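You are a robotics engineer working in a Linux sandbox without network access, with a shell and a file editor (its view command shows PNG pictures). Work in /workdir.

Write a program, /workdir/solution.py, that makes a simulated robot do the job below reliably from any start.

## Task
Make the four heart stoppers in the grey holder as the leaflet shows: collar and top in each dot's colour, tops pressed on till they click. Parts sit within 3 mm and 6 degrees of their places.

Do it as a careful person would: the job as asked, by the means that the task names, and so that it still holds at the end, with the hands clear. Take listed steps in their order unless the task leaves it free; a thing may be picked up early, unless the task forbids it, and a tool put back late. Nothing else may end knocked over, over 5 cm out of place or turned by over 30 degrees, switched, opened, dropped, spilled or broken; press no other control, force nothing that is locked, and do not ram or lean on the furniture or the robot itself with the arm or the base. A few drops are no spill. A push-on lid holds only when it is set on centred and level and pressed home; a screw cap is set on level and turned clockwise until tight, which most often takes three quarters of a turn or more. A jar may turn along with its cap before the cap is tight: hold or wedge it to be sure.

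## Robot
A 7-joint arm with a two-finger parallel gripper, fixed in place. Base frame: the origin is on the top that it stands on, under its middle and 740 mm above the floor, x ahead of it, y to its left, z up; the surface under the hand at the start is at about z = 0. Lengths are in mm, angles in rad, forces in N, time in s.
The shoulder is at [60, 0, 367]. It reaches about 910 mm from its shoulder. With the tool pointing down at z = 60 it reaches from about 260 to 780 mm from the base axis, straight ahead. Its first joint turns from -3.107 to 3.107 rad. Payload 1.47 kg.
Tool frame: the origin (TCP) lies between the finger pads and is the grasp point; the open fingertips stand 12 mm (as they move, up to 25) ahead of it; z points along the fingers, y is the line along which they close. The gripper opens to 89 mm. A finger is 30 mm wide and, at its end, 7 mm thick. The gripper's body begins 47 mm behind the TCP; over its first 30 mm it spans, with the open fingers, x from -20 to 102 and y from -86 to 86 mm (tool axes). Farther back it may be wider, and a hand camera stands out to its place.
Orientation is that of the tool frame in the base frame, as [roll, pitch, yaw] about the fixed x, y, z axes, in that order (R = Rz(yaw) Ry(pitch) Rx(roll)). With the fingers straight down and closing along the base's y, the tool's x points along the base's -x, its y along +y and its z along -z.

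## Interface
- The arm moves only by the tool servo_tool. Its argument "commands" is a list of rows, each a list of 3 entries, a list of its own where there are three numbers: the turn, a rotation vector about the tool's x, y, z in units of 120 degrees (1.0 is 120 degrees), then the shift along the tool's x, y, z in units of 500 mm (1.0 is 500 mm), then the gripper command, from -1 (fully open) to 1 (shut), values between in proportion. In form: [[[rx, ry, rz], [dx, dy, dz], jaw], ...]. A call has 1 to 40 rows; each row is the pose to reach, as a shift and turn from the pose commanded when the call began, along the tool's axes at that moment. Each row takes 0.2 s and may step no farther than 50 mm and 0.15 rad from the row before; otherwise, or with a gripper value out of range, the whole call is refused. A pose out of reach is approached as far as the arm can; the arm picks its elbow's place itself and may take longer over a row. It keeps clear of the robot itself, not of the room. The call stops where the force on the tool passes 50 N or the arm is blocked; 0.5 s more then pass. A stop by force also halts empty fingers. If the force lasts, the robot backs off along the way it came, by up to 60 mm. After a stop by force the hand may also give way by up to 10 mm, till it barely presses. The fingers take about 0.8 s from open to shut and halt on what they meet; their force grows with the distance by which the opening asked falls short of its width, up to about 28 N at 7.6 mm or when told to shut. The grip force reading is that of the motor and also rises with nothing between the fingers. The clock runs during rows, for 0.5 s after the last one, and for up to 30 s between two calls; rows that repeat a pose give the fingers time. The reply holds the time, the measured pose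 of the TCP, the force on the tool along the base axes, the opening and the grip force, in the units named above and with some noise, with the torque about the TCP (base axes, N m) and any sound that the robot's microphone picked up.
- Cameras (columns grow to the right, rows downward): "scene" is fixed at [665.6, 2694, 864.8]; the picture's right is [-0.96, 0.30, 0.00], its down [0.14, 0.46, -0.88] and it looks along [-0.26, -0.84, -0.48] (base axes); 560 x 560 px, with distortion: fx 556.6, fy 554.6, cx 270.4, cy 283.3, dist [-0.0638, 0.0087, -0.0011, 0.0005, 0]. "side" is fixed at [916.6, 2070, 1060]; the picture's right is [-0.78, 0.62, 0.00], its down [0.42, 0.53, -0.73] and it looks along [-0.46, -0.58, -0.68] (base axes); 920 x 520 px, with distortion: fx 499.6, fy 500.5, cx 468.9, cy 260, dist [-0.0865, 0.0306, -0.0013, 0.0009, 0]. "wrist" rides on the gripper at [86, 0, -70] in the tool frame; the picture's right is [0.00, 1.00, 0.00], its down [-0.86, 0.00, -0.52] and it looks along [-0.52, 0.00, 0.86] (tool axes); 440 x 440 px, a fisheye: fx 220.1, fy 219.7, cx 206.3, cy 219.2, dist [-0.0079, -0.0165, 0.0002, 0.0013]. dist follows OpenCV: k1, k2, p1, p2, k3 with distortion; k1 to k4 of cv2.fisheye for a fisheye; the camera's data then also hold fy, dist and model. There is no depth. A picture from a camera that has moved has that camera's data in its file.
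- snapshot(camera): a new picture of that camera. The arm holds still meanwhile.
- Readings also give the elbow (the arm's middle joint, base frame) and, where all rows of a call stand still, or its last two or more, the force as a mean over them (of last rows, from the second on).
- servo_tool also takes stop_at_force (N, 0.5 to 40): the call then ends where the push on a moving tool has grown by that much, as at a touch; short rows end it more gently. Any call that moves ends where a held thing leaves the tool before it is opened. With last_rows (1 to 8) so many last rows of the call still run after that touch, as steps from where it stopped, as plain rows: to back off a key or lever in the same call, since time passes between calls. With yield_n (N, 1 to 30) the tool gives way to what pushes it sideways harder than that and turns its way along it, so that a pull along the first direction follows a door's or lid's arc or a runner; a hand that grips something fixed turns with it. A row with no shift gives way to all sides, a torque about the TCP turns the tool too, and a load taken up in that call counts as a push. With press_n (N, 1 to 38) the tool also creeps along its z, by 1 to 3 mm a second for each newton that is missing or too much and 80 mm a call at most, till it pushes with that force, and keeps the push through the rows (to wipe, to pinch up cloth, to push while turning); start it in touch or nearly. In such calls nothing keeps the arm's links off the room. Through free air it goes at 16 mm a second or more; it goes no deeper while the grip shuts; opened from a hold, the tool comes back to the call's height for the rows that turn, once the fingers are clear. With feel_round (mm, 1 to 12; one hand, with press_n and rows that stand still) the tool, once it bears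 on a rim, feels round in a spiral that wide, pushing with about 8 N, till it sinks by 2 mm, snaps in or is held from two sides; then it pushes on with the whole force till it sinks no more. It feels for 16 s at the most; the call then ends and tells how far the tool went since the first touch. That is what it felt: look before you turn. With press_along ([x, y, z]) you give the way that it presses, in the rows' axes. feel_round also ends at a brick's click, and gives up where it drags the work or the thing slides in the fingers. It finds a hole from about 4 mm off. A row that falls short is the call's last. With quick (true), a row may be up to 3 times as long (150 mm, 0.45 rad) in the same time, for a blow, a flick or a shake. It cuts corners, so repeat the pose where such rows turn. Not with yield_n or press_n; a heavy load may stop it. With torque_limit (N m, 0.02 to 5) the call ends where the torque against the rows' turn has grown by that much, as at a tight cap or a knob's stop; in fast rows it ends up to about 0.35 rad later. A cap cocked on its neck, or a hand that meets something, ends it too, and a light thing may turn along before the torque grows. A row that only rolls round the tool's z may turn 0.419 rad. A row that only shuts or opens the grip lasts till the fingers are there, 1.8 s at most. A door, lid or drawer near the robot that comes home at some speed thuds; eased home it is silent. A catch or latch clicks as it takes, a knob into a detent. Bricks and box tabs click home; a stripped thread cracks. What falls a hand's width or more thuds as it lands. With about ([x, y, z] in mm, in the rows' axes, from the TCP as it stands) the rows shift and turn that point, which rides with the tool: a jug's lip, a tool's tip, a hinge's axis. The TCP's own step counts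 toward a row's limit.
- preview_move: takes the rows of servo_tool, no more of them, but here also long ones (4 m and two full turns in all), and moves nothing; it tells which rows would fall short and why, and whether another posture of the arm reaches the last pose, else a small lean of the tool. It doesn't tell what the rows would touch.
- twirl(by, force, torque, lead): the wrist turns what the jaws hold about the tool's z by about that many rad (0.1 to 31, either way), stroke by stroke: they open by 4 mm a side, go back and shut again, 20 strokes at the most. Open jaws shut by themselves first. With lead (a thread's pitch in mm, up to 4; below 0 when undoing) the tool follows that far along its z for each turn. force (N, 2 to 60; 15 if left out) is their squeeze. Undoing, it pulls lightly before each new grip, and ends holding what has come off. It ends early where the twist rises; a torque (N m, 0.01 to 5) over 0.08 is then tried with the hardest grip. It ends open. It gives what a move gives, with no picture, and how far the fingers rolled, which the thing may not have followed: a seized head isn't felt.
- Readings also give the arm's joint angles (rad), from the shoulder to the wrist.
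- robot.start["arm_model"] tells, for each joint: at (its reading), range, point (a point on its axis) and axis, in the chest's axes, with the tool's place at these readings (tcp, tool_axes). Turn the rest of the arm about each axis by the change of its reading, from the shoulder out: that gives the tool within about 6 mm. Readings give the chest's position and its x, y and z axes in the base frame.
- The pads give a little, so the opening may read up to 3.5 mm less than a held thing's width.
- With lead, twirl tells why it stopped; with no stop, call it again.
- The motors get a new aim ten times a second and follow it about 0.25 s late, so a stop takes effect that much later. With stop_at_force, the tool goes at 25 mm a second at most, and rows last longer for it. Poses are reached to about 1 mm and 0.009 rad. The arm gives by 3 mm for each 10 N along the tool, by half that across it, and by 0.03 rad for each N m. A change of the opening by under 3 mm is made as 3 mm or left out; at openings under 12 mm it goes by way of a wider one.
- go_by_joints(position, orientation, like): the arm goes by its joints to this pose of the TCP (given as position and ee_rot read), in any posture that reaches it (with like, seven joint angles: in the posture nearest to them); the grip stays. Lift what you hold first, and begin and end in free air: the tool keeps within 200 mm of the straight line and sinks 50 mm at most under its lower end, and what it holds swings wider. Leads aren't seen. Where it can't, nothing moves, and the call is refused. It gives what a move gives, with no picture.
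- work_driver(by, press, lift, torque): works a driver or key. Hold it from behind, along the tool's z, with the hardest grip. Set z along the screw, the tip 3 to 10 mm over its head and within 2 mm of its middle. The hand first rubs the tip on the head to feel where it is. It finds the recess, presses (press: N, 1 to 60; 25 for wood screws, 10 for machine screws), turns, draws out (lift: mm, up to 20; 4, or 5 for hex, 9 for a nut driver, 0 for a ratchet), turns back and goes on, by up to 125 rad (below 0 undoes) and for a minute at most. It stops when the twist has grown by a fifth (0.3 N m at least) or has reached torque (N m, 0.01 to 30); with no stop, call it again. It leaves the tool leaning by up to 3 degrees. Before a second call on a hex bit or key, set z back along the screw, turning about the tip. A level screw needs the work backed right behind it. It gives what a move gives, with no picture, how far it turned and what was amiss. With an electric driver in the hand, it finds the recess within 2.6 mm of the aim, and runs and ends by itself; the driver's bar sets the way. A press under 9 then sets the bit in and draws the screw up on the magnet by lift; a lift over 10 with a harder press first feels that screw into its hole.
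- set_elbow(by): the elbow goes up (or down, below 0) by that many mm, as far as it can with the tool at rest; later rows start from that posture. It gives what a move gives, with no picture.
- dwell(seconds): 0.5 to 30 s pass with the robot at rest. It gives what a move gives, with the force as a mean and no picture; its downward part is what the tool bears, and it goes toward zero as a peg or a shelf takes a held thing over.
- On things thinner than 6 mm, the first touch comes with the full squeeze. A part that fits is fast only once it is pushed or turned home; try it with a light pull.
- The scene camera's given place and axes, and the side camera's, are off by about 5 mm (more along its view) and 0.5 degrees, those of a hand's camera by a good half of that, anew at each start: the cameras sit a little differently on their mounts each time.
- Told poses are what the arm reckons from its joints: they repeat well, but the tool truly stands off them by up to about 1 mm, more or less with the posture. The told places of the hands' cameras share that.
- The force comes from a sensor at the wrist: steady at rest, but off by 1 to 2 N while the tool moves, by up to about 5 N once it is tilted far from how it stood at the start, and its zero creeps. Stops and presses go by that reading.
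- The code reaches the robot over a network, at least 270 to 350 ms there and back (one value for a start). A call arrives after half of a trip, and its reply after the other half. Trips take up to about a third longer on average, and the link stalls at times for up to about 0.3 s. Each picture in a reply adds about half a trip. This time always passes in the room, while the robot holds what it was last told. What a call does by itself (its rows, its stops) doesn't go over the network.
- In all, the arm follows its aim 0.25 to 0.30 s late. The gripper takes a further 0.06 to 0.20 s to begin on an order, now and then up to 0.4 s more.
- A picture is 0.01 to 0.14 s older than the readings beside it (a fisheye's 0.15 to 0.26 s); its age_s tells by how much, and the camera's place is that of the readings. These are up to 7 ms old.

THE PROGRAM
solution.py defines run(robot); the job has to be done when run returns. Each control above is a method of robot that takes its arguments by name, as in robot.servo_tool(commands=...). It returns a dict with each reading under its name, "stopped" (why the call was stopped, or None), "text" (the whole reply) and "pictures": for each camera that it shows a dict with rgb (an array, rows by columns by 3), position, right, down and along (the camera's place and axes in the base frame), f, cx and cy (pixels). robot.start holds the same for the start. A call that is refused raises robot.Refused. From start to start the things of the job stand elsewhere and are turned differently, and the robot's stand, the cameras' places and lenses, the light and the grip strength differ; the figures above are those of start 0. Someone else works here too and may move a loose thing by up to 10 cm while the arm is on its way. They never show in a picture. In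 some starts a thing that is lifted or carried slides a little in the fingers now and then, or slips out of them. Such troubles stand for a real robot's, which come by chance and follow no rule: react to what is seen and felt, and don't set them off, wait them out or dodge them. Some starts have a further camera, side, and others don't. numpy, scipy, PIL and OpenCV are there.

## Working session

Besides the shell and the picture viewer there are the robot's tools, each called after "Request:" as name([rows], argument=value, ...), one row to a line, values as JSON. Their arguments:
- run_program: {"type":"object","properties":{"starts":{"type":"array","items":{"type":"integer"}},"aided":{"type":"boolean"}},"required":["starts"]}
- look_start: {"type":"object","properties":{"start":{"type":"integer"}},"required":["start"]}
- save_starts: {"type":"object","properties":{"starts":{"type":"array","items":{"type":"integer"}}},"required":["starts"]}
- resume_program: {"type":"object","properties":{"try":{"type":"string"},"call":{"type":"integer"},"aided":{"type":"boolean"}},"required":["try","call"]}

Start 0 reads:
clock: 0.0
position: [315.3, 304.5, 276.5]
ee_rot: [-3.141, 0.0, 3.141]
force: [0.0, 0.0, 0.0]
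wrist_torque: [0.0, 0.0, 0.0]
finger_gap: 88.7
grasp_force: 0.1
joint angles: [0.766, -0.178, 0.105, 2.384, 0.023, 0.934, -2.286]
elbow: [56.1, 4.2, 665.0]
chest position: [-0.2, 0.1, 367.0]
chest axes: [[1.0, 0.0002, 0.0], [-0.0002, 1.0, 0.0], [0.0, 0.0, 1.0]]
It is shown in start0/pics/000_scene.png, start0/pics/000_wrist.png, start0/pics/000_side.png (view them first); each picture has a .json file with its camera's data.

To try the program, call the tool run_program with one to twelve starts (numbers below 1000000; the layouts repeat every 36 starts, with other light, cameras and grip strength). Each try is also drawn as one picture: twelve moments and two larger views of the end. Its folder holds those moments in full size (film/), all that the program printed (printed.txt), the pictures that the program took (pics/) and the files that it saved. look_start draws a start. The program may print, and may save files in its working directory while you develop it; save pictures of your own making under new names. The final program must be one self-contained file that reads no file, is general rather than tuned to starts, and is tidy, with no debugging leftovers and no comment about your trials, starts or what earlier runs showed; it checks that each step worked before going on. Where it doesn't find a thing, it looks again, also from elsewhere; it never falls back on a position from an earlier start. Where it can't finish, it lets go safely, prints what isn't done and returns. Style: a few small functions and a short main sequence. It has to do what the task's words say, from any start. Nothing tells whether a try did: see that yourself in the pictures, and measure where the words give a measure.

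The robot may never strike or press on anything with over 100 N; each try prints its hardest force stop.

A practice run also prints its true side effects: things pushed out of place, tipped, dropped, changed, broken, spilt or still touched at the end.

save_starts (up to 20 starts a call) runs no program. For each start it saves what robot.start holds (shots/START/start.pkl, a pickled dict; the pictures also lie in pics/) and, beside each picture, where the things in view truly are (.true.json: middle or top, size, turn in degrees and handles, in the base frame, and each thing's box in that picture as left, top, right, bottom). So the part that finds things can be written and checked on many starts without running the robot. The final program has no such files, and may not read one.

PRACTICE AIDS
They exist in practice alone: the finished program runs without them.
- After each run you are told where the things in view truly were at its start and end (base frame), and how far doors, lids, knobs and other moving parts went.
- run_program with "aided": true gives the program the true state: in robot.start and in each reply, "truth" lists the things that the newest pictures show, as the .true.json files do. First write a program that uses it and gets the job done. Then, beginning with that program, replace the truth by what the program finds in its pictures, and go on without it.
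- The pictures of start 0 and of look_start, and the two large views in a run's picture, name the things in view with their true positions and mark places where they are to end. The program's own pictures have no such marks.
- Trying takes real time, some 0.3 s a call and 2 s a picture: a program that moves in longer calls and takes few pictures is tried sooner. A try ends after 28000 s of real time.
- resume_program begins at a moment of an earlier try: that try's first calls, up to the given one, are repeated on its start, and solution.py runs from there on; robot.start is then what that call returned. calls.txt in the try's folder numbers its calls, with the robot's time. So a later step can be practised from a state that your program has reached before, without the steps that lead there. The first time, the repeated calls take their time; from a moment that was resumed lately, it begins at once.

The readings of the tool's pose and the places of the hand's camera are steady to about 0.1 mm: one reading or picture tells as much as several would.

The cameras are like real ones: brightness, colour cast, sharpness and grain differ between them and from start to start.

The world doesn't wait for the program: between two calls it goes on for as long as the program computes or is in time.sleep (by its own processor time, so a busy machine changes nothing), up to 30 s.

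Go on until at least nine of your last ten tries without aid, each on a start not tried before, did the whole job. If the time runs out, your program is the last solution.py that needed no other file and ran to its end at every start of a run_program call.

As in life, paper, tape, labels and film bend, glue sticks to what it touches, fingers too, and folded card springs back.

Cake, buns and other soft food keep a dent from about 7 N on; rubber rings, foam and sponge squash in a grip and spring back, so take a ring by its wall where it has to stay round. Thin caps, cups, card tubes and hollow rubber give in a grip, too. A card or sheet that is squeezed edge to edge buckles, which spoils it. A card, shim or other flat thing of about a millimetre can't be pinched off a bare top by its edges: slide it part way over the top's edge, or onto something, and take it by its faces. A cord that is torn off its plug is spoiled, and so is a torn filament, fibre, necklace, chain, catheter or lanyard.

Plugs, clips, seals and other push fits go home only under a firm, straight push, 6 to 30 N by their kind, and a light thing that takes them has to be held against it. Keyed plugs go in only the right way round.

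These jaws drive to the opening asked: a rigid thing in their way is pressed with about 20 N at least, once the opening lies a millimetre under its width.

```bash
cd /workdir; ls -laR . | head -50; cat start0/pics/*.json
```

```text
.:
total 16
drwxr-xr-x  4 agent agent 4096 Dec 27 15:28 .
drwxr-xr-x 22 root  root  4096 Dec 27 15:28 ..
drwxr-xr-x  2 agent agent 4096 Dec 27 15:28 pics
drwxr-xr-x  3 agent agent 4096 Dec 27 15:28 start0

./pics:
total 8
drwxr-xr-x 2 agent agent 4096 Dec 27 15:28 .
drwxr-xr-x 4 agent agent 4096 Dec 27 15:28 ..

./start0:
total 12
drwxr-xr-x 3 agent agent 4096 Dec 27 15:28 .
drwxr-xr-x 4 agent agent 4096 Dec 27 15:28 ..
drwxr-xr-x 2 agent agent 4096 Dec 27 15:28 pics

./start0/pics:
total 1520
drwxr-xr-x 2 agent agent   4096 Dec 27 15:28 .
drwxr-xr-x 3 agent agent   4096 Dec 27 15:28 ..
-rw-r--r-- 1 agent agent    274 Jan  1  1970 000_scene.json
-rw-r--r-- 1 agent agent 484803 Jan  1  1970 000_scene.png
-rw-r--r-- 1 agent agent    276 Jan  1  1970 000_side.json
-rw-r--r-- 1 agent agent 751083 Jan  1  1970 000_side.png
-rw-r--r-- 1 agent agent    270 Jan  1  1970 000_wrist.json
-rw-r--r-- 1 agent agent 291098 Jan  1  1970 000_wrist.png
{"position": [665.6, 2694.0, 864.8], "right": [-0.9552, 0.296, 0.0], "down": [0.1422, 0.4588, -0.8771], "along": [-0.2596, -0.8378, -0.4803], "f": 556.6, "cx": 270.4, "cy": 283.3, "fy": 554.6, "dist": [-0.0638, 0.0087, -0.0011, 0.0005, 0], "model": "radial", "age_s": 0.032}{"position": [916.6, 2070.0, 1060.0], "right": [-0.7839, 0.6209, 0.0], "down": [0.4218, 0.5325, -0.7338], "along": [-0.4556, -0.5753, -0.6793], "f": 499.6, "cx": 468.9, "cy": 260.0, "fy": 500.5, "dist": [-0.0865, 0.0306, -0.0013, 0.0009, 0], "model": "radial", "age_s": 0.041}{"position": [229.0, 305.0, 345.9], "right": [0.0012, 1.0, 0.0005],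 "down": [0.8566, -0.0013, 0.5159], "along": [0.5159, -0.0002, -0.8566], "f": 220.1, "cx": 206.3, "cy": 219.2, "fy": 219.7, "dist": [-0.0079, -0.0165, 0.0002, 0.0013], "model": "fisheye", "age_s": 0.182}
```

View /workdir/start0/pics/000_scene.png

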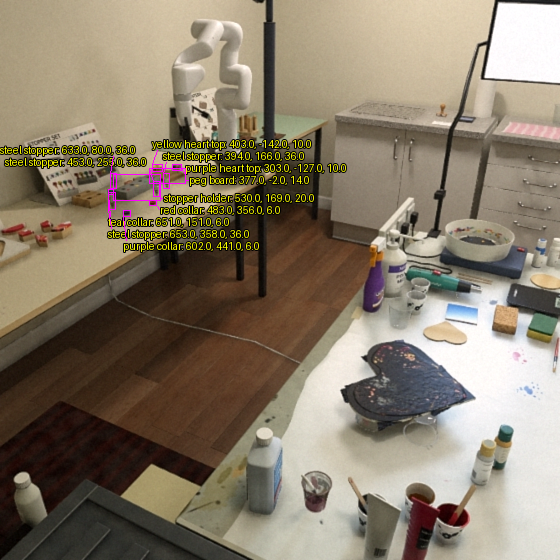

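View /workdir/start0/pics/000_wrist.png

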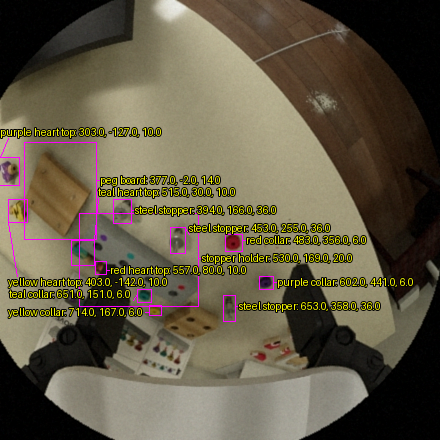

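View /workdir/start0/pics/000_side.png

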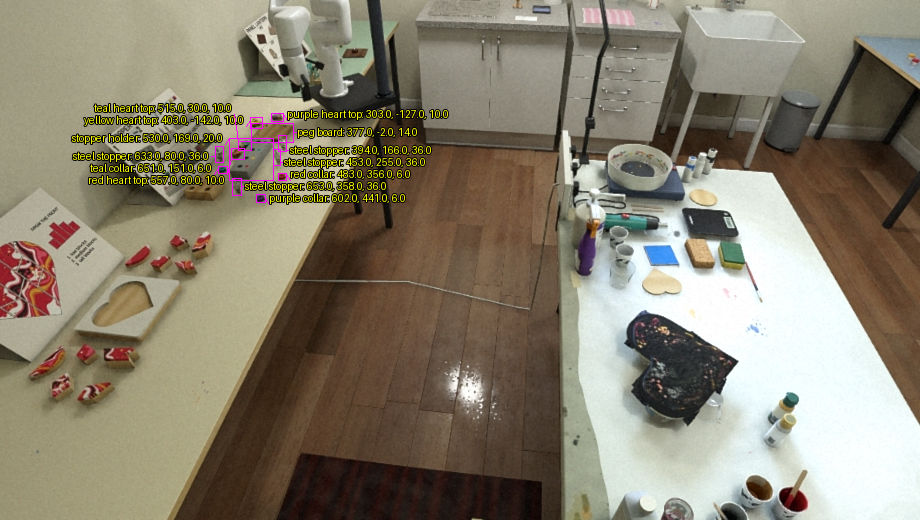

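Request:
save_starts(starts=[0,1,2,3,4,5,6,7,8,9,10,11,12,13,14,15,16,17,18,19])

```text
shots/0: start.pkl, pics/000_scene.true.json, pics/000_wrist.true.json, pics/000_side.true.json
shots/1: start.pkl, pics/000_scene.true.json, pics/000_wrist.true.json, pics/000_side.true.json
shots/2: start.pkl, pics/000_scene.true.json, pics/000_wrist.true.json, pics/000_side.true.json
shots/3: start.pkl, pics/000_scene.true.json, pics/000_wrist.true.json, pics/000_side.true.json
shots/4: start.pkl, pics/000_scene.true.json, pics/000_wrist.true.json, pics/000_side.true.json
shots/5: start.pkl, pics/000_scene.true.json, pics/000_wrist.true.json, pics/000_side.true.json
shots/6: start.pkl, pics/000_scene.true.json, pics/000_wrist.true.json, pics/000_side.true.json
shots/7: start.pkl, pics/000_scene.true.json, pics/000_wrist.true.json, pics/000_side.true.json
shots/8: start.pkl, pics/000_scene.true.json, pics/000_wrist.true.json, pics/000_side.true.json
shots/9: start.pkl, pics/000_scene.true.json, pics/000_wrist.true.json, pics/000_side.true.json
shots/10: start.pkl, pics/000_scene.true.json, pics/000_wrist.true.json, pics/000_side.true.json
shots/11: start.pkl, pics/000_scene.true.json, pics/000_wrist.true.json, pics/000_side.true.json
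shots/12: start.pkl, pics/000_scene.true.json, pics/000_wrist.true.json, pics/000_side.true.json
shots/13: start.pkl, pics/000_scene.true.json, pics/000_wrist.true.json, pics/000_side.true.json
shots/14: start.pkl, pics/000_scene.true.json, pics/000_wrist.true.json, pics/000_side.true.json
shots/15: start.pkl, pics/000_scene.true.json, pics/000_wrist.true.json, pics/000_side.true.json
shots/16: start.pkl, pics/000_scene.true.json, pics/000_wrist.true.json, pics/000_side.true.json
shots/17: start.pkl, pics/000_scene.true.json, pics/000_wrist.true.json, pics/000_side.true.json
shots/18: start.pkl, pics/000_scene.true.json, pics/000_wrist.true.json, pics/000_side.true.json
shots/19: start.pkl, pics/000_scene.true.json, pics/000_wrist.true.json, pics/000_side.true.json
```

```bash
cd /workdir; nproc; free -g; python3 -c "import sys,numpy,scipy,cv2,PIL;print(sys.version,numpy.__version__,scipy.__version__,cv2.__version__)"; pip list 2>/dev/null
```

```text
2
               total        used        free      shared  buff/cache   available
Mem:               3           0           3           0           0           3
Swap:              0           0           0
3.13.15 (main, Aug  5 2026, 12:25:43) [GCC 15.3.0] 2.3.5 1.16.1 4.12.0
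```

```bash
cd /workdir; ls shots/0 shots/0/pics; cat shots/0/pics/000_wrist.true.json; echo; python3 -c "
import pickle
d=pickle.load(open('shots/0/start.pkl','rb'))
for k,v in d.items():
    if k=='pictures':
        for c,p in v.items(): print(c,{a:(b if a!='rgb' else b.shape) for a,b in p.items()})
    else: print(k,':',v)
"
```

```text
shots/0:
pics
start.pkl

shots/0/pics:
000_scene.json
000_scene.png
000_scene.true.json
000_side.json
000_side.png
000_side.true.json
000_wrist.json
000_wrist.png
000_wrist.true.json
{"time_s": 0.0, "things": [{"name": "stopper holder", "centre": [530.0, 169.0, 20.0], "size": [252.0, 74.0, 40.0], "yaw": -132.0, "tilt": 0, "foot_top_z": [0.0, 40.0], "box": [79, 213, 198, 306]}, {"name": "steel stopper", "centre": [394.0, 166.0, 36.0], "size": [26.0, 26.0, 72.0], "yaw": -174.0, "tilt": 0, "foot_top_z": [0.0, 72.0], "box": [113, 199, 131, 223]}, {"name": "red collar", "centre": [483.0, 356.0, 6.0], "size": [30.0, 30.0, 12.0], "yaw": -20.0, "tilt": 0, "foot_top_z": [0.0, 12.0], "box": [225, 234, 242, 251]}, {"name": "steel stopper", "centre": [453.0, 255.0, 36.0], "size": [26.0, 26.0, 72.0], "yaw": 89.0, "tilt": 0, "foot_top_z": [0.0, 72.0], "box": [170, 227, 185, 253]}, {"name": "yellow collar", "centre": [714.0, 167.0, 6.0], "size": [30.0, 30.0, 12.0], "yaw": 172.0, "tilt": 0, "foot_top_z": [0.0, 12.0], "box": [149, 305, 161, 315]}, {"name": "steel stopper", "centre": [633.0, 80.0, 36.0], "size": [26.0, 26.0, 72.0], "yaw": 64.0, "tilt": 0, "foot_top_z": [0.0, 72.0]}, {"name": "teal collar", "centre": [651.0, 151.0, 6.0], "size": [30.0, 30.0, 12.0], "yaw": -33.0, "tilt": 0, "foot_top_z": [0.0, 12.0], "box": [137, 289, 151, 302]}, {"name": "steel stopper", "centre": [653.0, 358.0, 36.0], "size": [26.0, 26.0, 72.0], "yaw": -47.0, "tilt":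 0, "foot_top_z": [0.0, 72.0], "box": [223, 295, 235, 321]}, {"name": "purple collar", "centre": [602.0, 441.0, 6.0], "size": [30.0, 30.0, 12.0], "yaw": 143.0, "tilt": 0, "foot_top_z": [0.0, 12.0], "box": [259, 276, 273, 289]}, {"name": "red heart top", "centre": [557.0, 80.0, 10.0], "size": [48.0, 22.0, 49.0], "yaw": 45.0, "tilt": 93, "foot_top_z": [-2.0, 23.0], "box": [95, 261, 106, 274]}, {"name": "yellow heart top", "centre": [403.0, -142.0, 10.0], "size": [48.0, 22.0, 49.0], "yaw": 172.0, "tilt": 93, "foot_top_z": [-2.0, 23.0], "box": [8, 199, 27, 222]}, {"name": "teal heart top", "centre": [515.0, 30.0, 10.0], "size": [48.0, 22.0, 49.0], "yaw": -69.0, "tilt": 93, "foot_top_z": [-2.0, 23.0], "box": [71, 240, 94, 265]}, {"name": "purple heart top", "centre": [303.0, -127.0, 10.0], "size": [48.0, 22.0, 49.0], "yaw": 7.0, "tilt": 93, "foot_top_z": [-2.0, 23.0], "box": [-3, 157, 19, 185]}, {"name": "peg board", "centre": [377.0, -2.0, 14.0], "size": [128.0, 140.0, 27.0], "yaw": -135.0, "tilt": 0, "foot_top_z": [0.0, 27.0], "box": [24, 142, 96, 239]}]}
stopped : None
text : clock: 0.0
position: [315.3, 304.5, 276.5]
ee_rot: [-3.141, 0.0, 3.141]
force: [0.0, 0.0, 0.0]
wrist_torque: [0.0, 0.0, 0.0]
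finger_gap: 88.7
grasp_force: 0.1
joint angles: [0.766, -0.178, 0.105, 2.384, 0.023, 0.934, -2.286]
elbow: [56.1, 4.2, 665.0]
chest position: [-0.2, 0.1, 367.0]
chest axes: [[1.0, 0.0002, 0.0], [-0.0002, 1.0, 0.0], [0.0, 0.0, 1.0]]
clock : 0.0
position : [315.3, 304.5, 276.5]
ee_rot : [-3.141, 0.0, 3.141]
force : [0.0, 0.0, 0.0]
wrist_torque : [0.0, 0.0, 0.0]
finger_gap : 88.7
grasp_force : 0.1
joint angles : [0.766, -0.178, 0.105, 2.384, 0.023, 0.934, -2.286]
elbow : [56.1, 4.2, 665.0]
chest position : [-0.2, 0.1, 367.0]
chest axes : [[1.0, 0.0002, 0.0], [-0.0002, 1.0, 0.0], [0.0, 0.0, 1.0]]
scene {'position': array([ 665.6, 2694. ,  864.8]), 'right': array([-0.9552,  0.296 ,  0.    ]), 'down': array([ 0.1422,  0.4588, -0.8771]), 'along': array([-0.2596, -0.8378, -0.4803]), 'f': 556.6, 'cx': 270.4, 'cy': 283.3, 'fy': 554.6, 'dist': array([-0.0638,  0.0087, -0.0011,  0.0005,  0.    ]), 'model': 'radial', 'age_s': 0.032, 'rgb': (560, 560, 3)}
wrist {'position': array([229. , 305. , 345.9]), 'right': array([1.2e-03, 1.0e+00, 5.0e-04]), 'down': array([ 0.8566, -0.0013,  0.5159]), 'along': array([ 5.159e-01, -2.000e-04, -8.566e-01]), 'f': 220.1, 'cx': 206.3, 'cy': 219.2, 'fy': 219.7, 'dist': array([-0.0079, -0.0165,  0.0002,  0.0013]), 'model': 'fisheye', 'age_s': 0.182, 'rgb': (440, 440, 3)}
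side {'position': array([ 916.6, 2070. , 1060. ]), 'right': array([-0.7839,  0.6209,  0.    ]), 'down': array([ 0.4218,  0.5325, -0.7338]), 'along': array([-0.4556, -0.5753, -0.6793]), 'f': 499.6, 'cx': 468.9, 'cy': 260.0, 'fy': 500.5, 'dist': array([-0.0865,  0.0306, -0.0013,  0.0009,  0.    ]), 'model': 'radial', 'age_s': 0.041, 'rgb': (520, 920, 3)}
arm_model : {'at': [0.7662, -0.17767, 0.10385, 2.38429, 0.02269, 0.93445, -2.2869], 'range': [[-3.05433, 3.05433], [-2.02458, 2.05949], [-3.05433, 3.05433], [-0.05236, 3.15905], [-3.05433, 3.05433], [-1.65806, 3.10669], [-3.05433, 3.05433]], 'point': [[60.0, 0.0, 0.0], [60.0, 0.0, 0.0], [22.7, -35.9, 288.4], [56.0, 3.7, 297.7], [265.6, 247.4, 156.3], [265.6, 247.4, 156.3], [315.5, 304.7, 59.3]], 'axis': [[0.0, 0.0, 1.0], [-0.6934, 0.7205, 0.0], [-0.1273, -0.1225, 0.9843], [-0.7632, 0.6459, -0.0183], [0.5277, 0.6067, -0.5945], [-0.7545, 0.6563, 0.0], [-0.0001, -0.0002, -1.0]], 'slides': [False, False, False, False, False, False, False], 'tcp': [315.4, 304.7, -90.5], 'tool_axes': [[-1.0, -0.0003, 0.0001], [-0.0003, 1.0, -0.0002], [-0.0001, -0.0002, -1.0]]}
```

```bash
cd /workdir; mkdir -p v; python3 -c "
from PIL import Image
for k in range(0,20,9):
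    im=Image.new('RGB',(440*3,440*3))
    for i in range(9):
        if k+i<20: im.paste(Image.open(f'shots/{k+i}/pics/000_wrist.png'),(440*(i%3),440*(i//3)))
    im.save(f'v/w{k}.png')
"
```

```text
(no output)
```

View /workdir/v/w0.png

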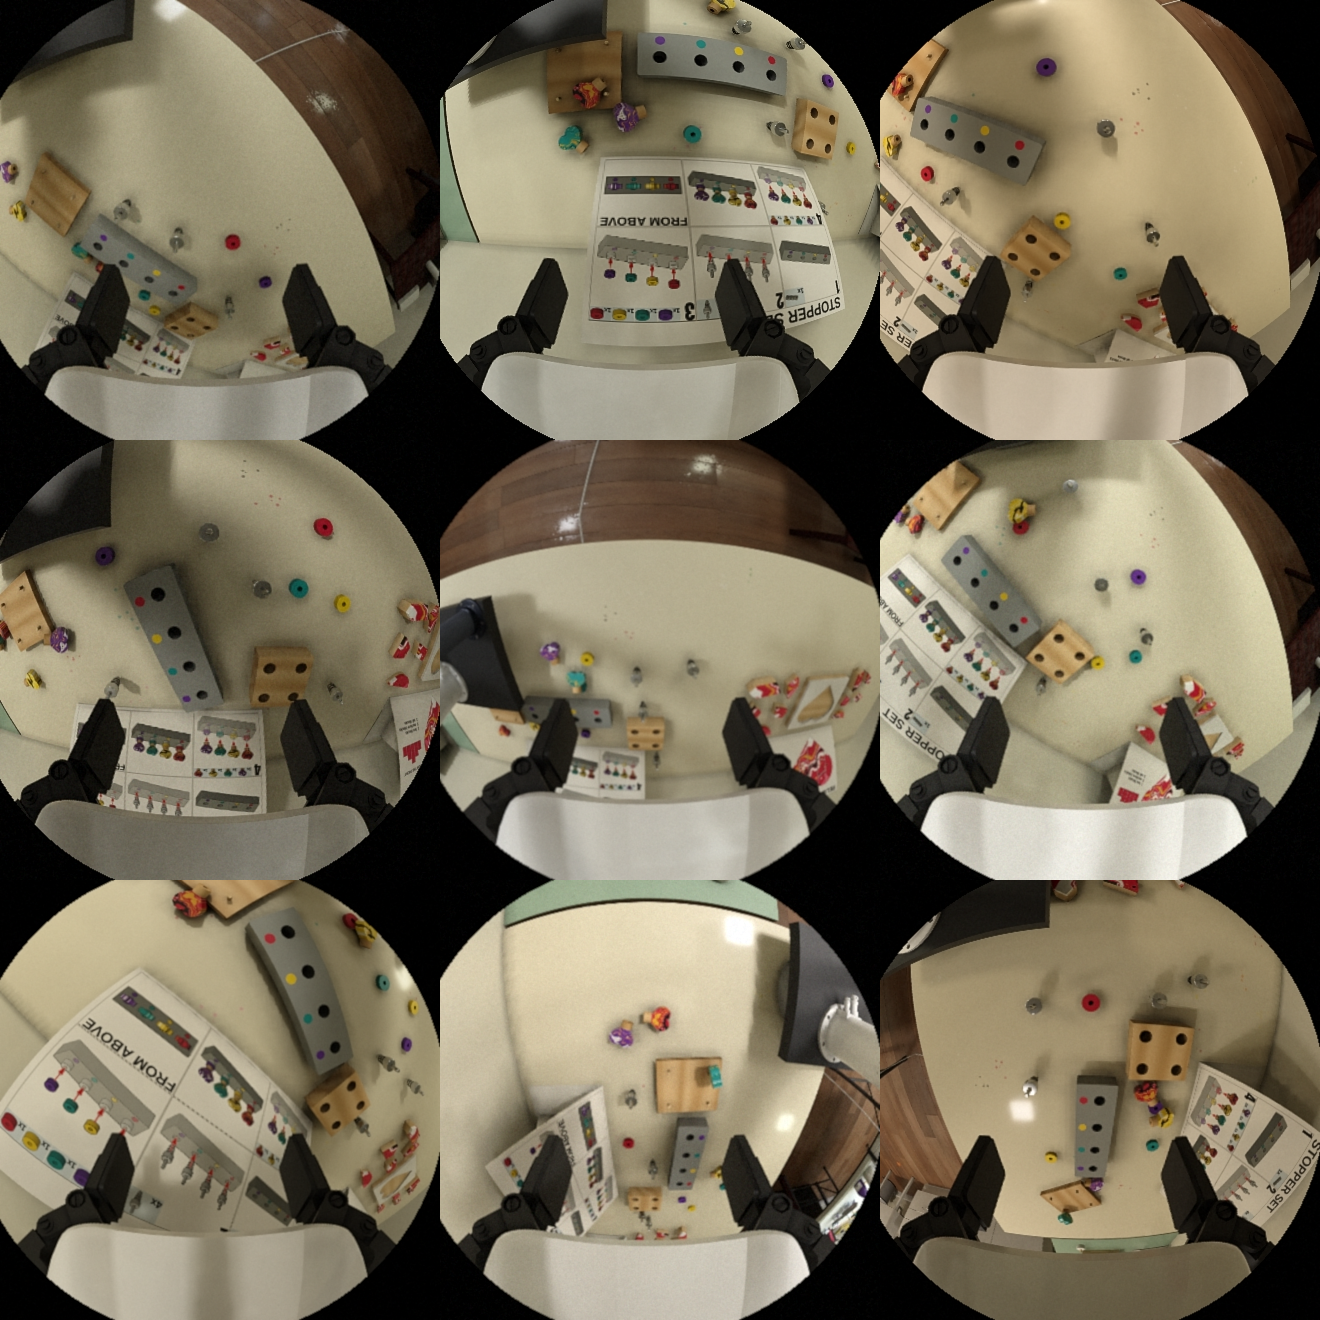

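Request:
save_starts(starts=[20,21,22,23,24,25,26,27,28,29,30,31,32,33,34,35,36,37,38,39])

```text
shots/20: start.pkl, pics/000_scene.true.json, pics/000_wrist.true.json, pics/000_side.true.json
shots/21: start.pkl, pics/000_scene.true.json, pics/000_wrist.true.json, pics/000_side.true.json
shots/22: start.pkl, pics/000_scene.true.json, pics/000_wrist.true.json, pics/000_side.true.json
shots/23: start.pkl, pics/000_scene.true.json, pics/000_wrist.true.json, pics/000_side.true.json
shots/24: start.pkl, pics/000_scene.true.json, pics/000_wrist.true.json, pics/000_side.true.json
shots/25: start.pkl, pics/000_scene.true.json, pics/000_wrist.true.json, pics/000_side.true.json
shots/26: start.pkl, pics/000_scene.true.json, pics/000_wrist.true.json, pics/000_side.true.json
shots/27: start.pkl, pics/000_scene.true.json, pics/000_wrist.true.json, pics/000_side.true.json
shots/28: start.pkl, pics/000_scene.true.json, pics/000_wrist.true.json, pics/000_side.true.json
shots/29: start.pkl, pics/000_scene.true.json, pics/000_wrist.true.json, pics/000_side.true.json
shots/30: start.pkl, pics/000_scene.true.json, pics/000_wrist.true.json, pics/000_side.true.json
shots/31: start.pkl, pics/000_scene.true.json, pics/000_wrist.true.json, pics/000_side.true.json
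shots/32: start.pkl, pics/000_scene.true.json, pics/000_wrist.true.json, pics/000_side.true.json
shots/33: start.pkl, pics/000_scene.true.json, pics/000_wrist.true.json, pics/000_side.true.json
shots/34: start.pkl, pics/000_scene.true.json, pics/000_wrist.true.json, pics/000_side.true.json
shots/35: start.pkl, pics/000_scene.true.json, pics/000_wrist.true.json, pics/000_side.true.json
shots/36: start.pkl, pics/000_scene.true.json, pics/000_wrist.true.json, pics/000_side.true.json
shots/37: start.pkl, pics/000_scene.true.json, pics/000_wrist.true.json, pics/000_side.true.json
shots/38: start.pkl, pics/000_scene.true.json, pics/000_wrist.true.json, pics/000_side.true.json
shots/39: start.pkl, pics/000_scene.true.json, pics/000_wrist.true.json, pics/000_side.true.json
```

View /workdir/v/w9.png

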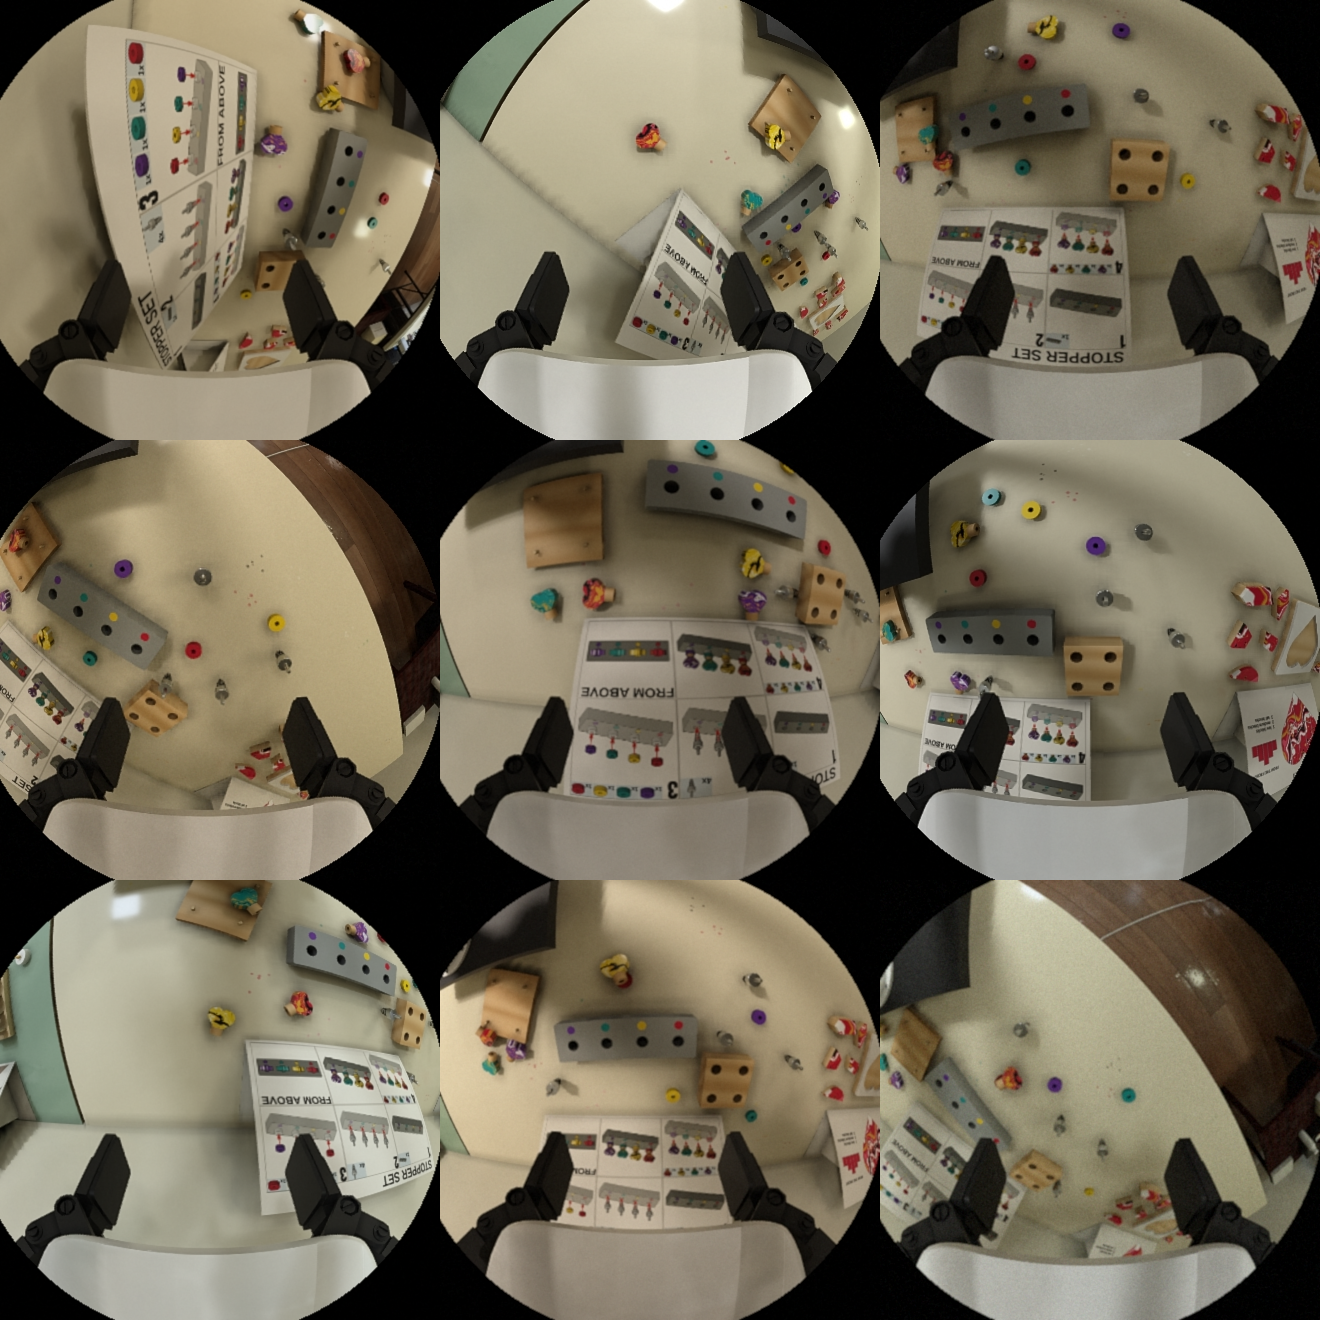

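```bash
cd /workdir; cat > tr.py <<'E'
import json,glob,pickle
def truth(s):
    out={}
    for f in sorted(glob.glob(f'/workdir/shots/{s}/pics/*.true.json')):
        for t in json.load(open(f))['things']:
            out[(t['name'],tuple(t['centre']))]=t
    return sorted(out.values(),key=lambda t:t['name'].split()[-1])
E
python3 -c "
from tr import *
for s in range(6):
    d=pickle.load(open(f'shots/{s}/start.pkl','rb'))
    print('---',s,d['position'],d['ee_rot'],d['joint angles'],list(d['pictures']))
    for t in truth(s): print(t['name'],t['centre'],t['size'],t['yaw'],t['tilt'],t['foot_top_z'],{k:v for k,v in t.items() if k not in('name','centre','size','yaw','tilt','foot_top_z','box')})
"
```

```text
--- 0 [315.3, 304.5, 276.5] [-3.141, 0.0, 3.141] [0.766, -0.178, 0.105, 2.384, 0.023, 0.934, -2.286] ['scene', 'wrist', 'side']
peg board [377.0, -2.0, 14.0] [128.0, 140.0, 27.0] -135.0 0 [0.0, 27.0] {}
red collar [483.0, 356.0, 6.0] [30.0, 30.0, 12.0] -20.0 0 [0.0, 12.0] {}
yellow collar [714.0, 167.0, 6.0] [30.0, 30.0, 12.0] 172.0 0 [0.0, 12.0] {}
teal collar [651.0, 151.0, 6.0] [30.0, 30.0, 12.0] -33.0 0 [0.0, 12.0] {}
purple collar [602.0, 441.0, 6.0] [30.0, 30.0, 12.0] 143.0 0 [0.0, 12.0] {}
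stopper holder [530.0, 169.0, 20.0] [252.0, 74.0, 40.0] -132.0 0 [0.0, 40.0] {}
steel stopper [394.0, 166.0, 36.0] [26.0, 26.0, 72.0] -174.0 0 [0.0, 72.0] {}
steel stopper [453.0, 255.0, 36.0] [26.0, 26.0, 72.0] 89.0 0 [0.0, 72.0] {}
steel stopper [633.0, 80.0, 36.0] [26.0, 26.0, 72.0] 64.0 0 [0.0, 72.0] {}
steel stopper [653.0, 358.0, 36.0] [26.0, 26.0, 72.0] -47.0 0 [0.0, 72.0] {}
red heart top [557.0, 80.0, 10.0] [48.0, 22.0, 49.0] 45.0 93 [-2.0, 23.0] {}
yellow heart top [403.0, -142.0, 10.0] [48.0, 22.0, 49.0] 172.0 93 [-2.0, 23.0] {}
teal heart top [515.0, 30.0, 10.0] [48.0, 22.0, 49.0] -69.0 93 [-2.0, 23.0] {}
purple heart top [303.0, -127.0, 10.0] [48.0, 22.0, 49.0] 7.0 93 [-2.0, 23.0] {}
--- 1 [323.8, 267.5, 313.9] [-3.142, 0.0, -3.142] [0.703, -0.302, 0.084, 2.388, 0.028, 1.054, -2.372] ['scene', 'wrist', 'side']
peg board [176.0, 167.0, 14.0] [128.0, 140.0, 27.0] -91.0 0 [0.0, 27.0] {}
red collar [-46.0, 510.0, 6.0] [30.0, 30.0, 12.0] -72.0 0 [0.0, 12.0] {}
yellow collar [259.0, 774.0, 6.0] [30.0, 30.0, 12.0] -90.0 0 [0.0, 12.0] {}
teal collar [292.0, 350.0, 6.0] [30.0, 30.0, 12.0] -128.0 0 [0.0, 12.0] {}
purple collar [122.0, 654.0, 6.0] [30.0, 30.0, 12.0] 12.0 0 [0.0, 12.0] {}
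stopper holder [159.0, 384.0, 20.0] [252.0, 74.0, 40.0] -91.0 0 [0.0, 40.0] {}
stopper leaflet [432.0, 400.0, 133.0] [420.0, 193.0, 265.0] -90.0 0 [0.0, 265.0] {}
steel stopper [412.0, 668.0, 36.0] [26.0, 26.0, 72.0] -169.0 0 [0.0, 72.0] {}
steel stopper [259.0, 499.0, 36.0] [26.0, 26.0, 72.0] 112.0 0 [0.0, 72.0] {}
steel stopper [81.0, 537.0, 36.0] [26.0, 26.0, 72.0] 37.0 0 [0.0, 72.0] {}
steel stopper [87.0, 422.0, 36.0] [26.0, 26.0, 72.0] -77.0 0 [0.0, 72.0] {}
red heart top [215.0, 184.0, 26.0] [48.0, 22.0, 49.0] 37.0 93 [14.0, 39.0] {}
yellow heart top [31.0, 394.0, 10.0] [48.0, 22.0, 49.0] -123.0 93 [-2.0, 23.0] {}
teal heart top [301.0, 145.0, 10.0] [48.0, 22.0, 49.0] -43.0 93 [-2.0, 23.0] {}
purple heart top [260.0, 245.0, 16.0] [48.0, 22.0, 49.0] 11.0 77 [-9.0, 41.0] {}
--- 2 [484.6, 224.5, 287.1] [3.141, 0.0, 3.141] [0.155, 0.08, 0.339, 2.07, -0.031, 0.997, -2.632] ['scene', 'wrist', 'side']
drilled block [677.0, 122.0, 19.0] [100.0, 108.0, 38.0] -135.0 0 [0.0, 38.0] {}
red collar [501.0, -98.0, 6.0] [30.0, 30.0, 12.0] -161.0 0 [0.0, 12.0] {}
yellow collar [614.0, 181.0, 6.0] [30.0, 30.0, 12.0] 146.0 0 [0.0, 12.0] {}
teal collar [757.0, 304.0, 6.0] [30.0, 30.0, 12.0] 150.0 0 [0.0, 12.0] {}
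purple collar [340.0, 166.0, 6.0] [30.0, 30.0, 12.0] -13.0 0 [0.0, 12.0] {}
stopper holder [437.0, 34.0, 20.0] [252.0, 74.0, 40.0] -118.0 0 [0.0, 40.0] {}
steel stopper [783.0, 91.0, 36.0] [26.0, 26.0, 72.0] 157.0 0 [0.0, 72.0] {}
steel stopper [438.0, 254.0, 36.0] [26.0, 26.0, 72.0] -155.0 0 [0.0, 72.0] {}
steel stopper [624.0, 347.0, 36.0] [26.0, 26.0, 72.0] 110.0 0 [0.0, 72.0] {}
steel stopper [541.0, -25.0, 36.0] [26.0, 26.0, 72.0] -168.0 0 [0.0, 72.0] {}
red heart top [298.0, -119.0, 26.0] [48.0, 22.0, 49.0] -4.0 93 [14.0, 39.0] {}
yellow heart top [417.0, -191.0, 10.0] [48.0, 22.0, 49.0] 14.0 93 [-2.0, 23.0] {}
teal heart top [203.0, -228.0, 10.0] [48.0, 22.0, 49.0] 1.0 93 [-2.0, 23.0] {}
purple heart top [332.0, -298.0, 10.0] [48.0, 22.0, 49.0] 46.0 93 [-2.0, 23.0] {}
--- 3 [250.8, 328.7, 266.9] [3.14, 0.0, 3.141] [0.934, -0.223, 0.11, 2.459, 0.031, 0.904, -2.121] ['scene', 'wrist', 'side']
drilled block [393.0, 465.0, 19.0] [100.0, 108.0, 38.0] -90.0 0 [0.0, 38.0] {}
red collar [123.0, 511.0, 6.0] [30.0, 30.0, 12.0] -124.0 0 [0.0, 12.0] {}
yellow collar [248.0, 568.0, 6.0] [30.0, 30.0, 12.0] 0.0 0 [0.0, 12.0] {}
teal collar [231.0, 477.0, 6.0] [30.0, 30.0, 12.0] 153.0 0 [0.0, 12.0] {}
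purple collar [176.0, 175.0, 6.0] [30.0, 30.0, 12.0] -158.0 0 [0.0, 12.0] {}
stopper holder [328.0, 289.0, 20.0] [252.0, 74.0, 40.0] 19.0 0 [0.0, 40.0] {}
stopper leaflet [581.0, 238.0, 133.0] [420.0, 193.0, 265.0] -91.0 0 [0.0, 265.0] {}
steel stopper [229.0, 406.0, 36.0] [26.0, 26.0, 72.0] 3.0 0 [0.0, 72.0] {}
steel stopper [408.0, 158.0, 36.0] [26.0, 26.0, 72.0] -49.0 0 [0.0, 72.0] {}
steel stopper [155.0, 335.0, 36.0] [26.0, 26.0, 72.0] 157.0 0 [0.0, 72.0] {}
steel stopper [423.0, 591.0, 36.0] [26.0, 26.0, 72.0] 16.0 0 [0.0, 72.0] {}
red heart top [275.0, -132.0, 15.0] [48.0, 22.0, 49.0] 154.0 79 [-8.0, 38.0] {}
yellow heart top [419.0, -91.0, 10.0] [48.0, 22.0, 49.0] -164.0 93 [-2.0, 23.0] {}
teal heart top [307.0, -176.0, 10.0] [48.0, 22.0, 49.0] -88.0 93 [-2.0, 23.0] {}
purple heart top [312.0, 48.0, 20.0] [48.0, 22.0, 49.0] 162.0 118 [-2.0, 41.0] {}
--- 4 [-111.1, 519.4, 348.5] [3.142, 0.0, -3.142] [1.784, 0.248, 0.12, 1.67, -0.031, 1.225, -1.23] ['scene', 'wrist', 'side']
red collar [318.0, 270.0, 6.0] [30.0, 30.0, 12.0] -166.0 0 [0.0, 12.0] {}
yellow collar [48.0, 384.0, 6.0] [30.0, 30.0, 12.0] -132.0 0 [0.0, 12.0] {}
teal collar [129.0, 355.0, 6.0] [30.0, 30.0, 12.0] -143.0 0 [0.0, 12.0] {}
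purple collar [315.0, 333.0, 6.0] [30.0, 30.0, 12.0] -168.0 0 [0.0, 12.0] {}
stopper holder [208.0, 300.0, 20.0] [252.0, 74.0, 40.0] -90.0 0 [0.0, 40.0] {}
steel stopper [76.0, 497.0, 36.0] [26.0, 26.0, 72.0] -116.0 0 [0.0, 72.0] {}
steel stopper [56.0, 617.0, 36.0] [26.0, 26.0, 72.0] -133.0 0 [0.0, 72.0] {}
steel stopper [412.0, 550.0, 36.0] [26.0, 26.0, 72.0] -111.0 0 [0.0, 72.0] {}
steel stopper [183.0, 509.0, 36.0] [26.0, 26.0, 72.0] 35.0 0 [0.0, 72.0] {}
red heart top [349.0, 4.0, 10.0] [48.0, 22.0, 49.0] -151.0 93 [-2.0, 23.0] {}
yellow heart top [286.0, 176.0, 10.0] [48.0, 22.0, 49.0] -7.0 93 [-2.0, 23.0] {}
teal heart top [106.0, 351.0, 18.0] [48.0, 22.0, 49.0] -91.0 113 [-2.0, 38.0] {}
purple heart top [33.0, 301.0, 10.0] [48.0, 22.0, 49.0] -75.0 93 [-2.0, 23.0] {}
--- 5 [425.2, 142.5, 361.5] [3.141, 0.0, 3.142] [1.353, -0.449, -0.843, 2.217, -0.347, 1.253, -2.468] ['scene', 'wrist', 'side']
drilled block [571.0, 86.0, 19.0] [100.0, 108.0, 38.0] -135.0 0 [0.0, 38.0] {}
red collar [304.0, 19.0, 6.0] [30.0, 30.0, 12.0] 115.0 0 [0.0, 12.0] {}
yellow collar [604.0, 170.0, 6.0] [30.0, 30.0, 12.0] 51.0 0 [0.0, 12.0] {}
teal collar [589.0, 256.0, 6.0] [30.0, 30.0, 12.0] -74.0 0 [0.0, 12.0] {}
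purple collar [407.0, 244.0, 6.0] [30.0, 30.0, 12.0] 26.0 0 [0.0, 12.0] {}
stopper holder [423.0, -51.0, 20.0] [252.0, 74.0, 40.0] -145.0 0 [0.0, 40.0] {}
steel stopper [652.0, 39.0, 36.0] [26.0, 26.0, 72.0] -19.0 0 [0.0, 72.0] {}
steel stopper [238.0, 117.0, 36.0] [26.0, 26.0, 72.0] 103.0 0 [0.0, 72.0] {}
steel stopper [418.0, 170.0, 36.0] [26.0, 26.0, 72.0] 102.0 0 [0.0, 72.0] {}
steel stopper [522.0, 264.0, 36.0] [26.0, 26.0, 72.0] -55.0 0 [0.0, 72.0] {}
red heart top [230.0, -252.0, 10.0] [48.0, 22.0, 49.0] 150.0 93 [-2.0, 23.0] {}
yellow heart top [271.0, 25.0, 15.0] [48.0, 22.0, 49.0] -2.0 84 [-5.0, 35.0] {}
teal heart top [115.0, -260.0, 10.0] [48.0, 22.0, 49.0] -119.0 93 [-2.0, 23.0] {}
purple heart top [182.0, -300.0, 10.0] [48.0, 22.0, 49.0] 8.0 93 [-2.0, 23.0] {}
```

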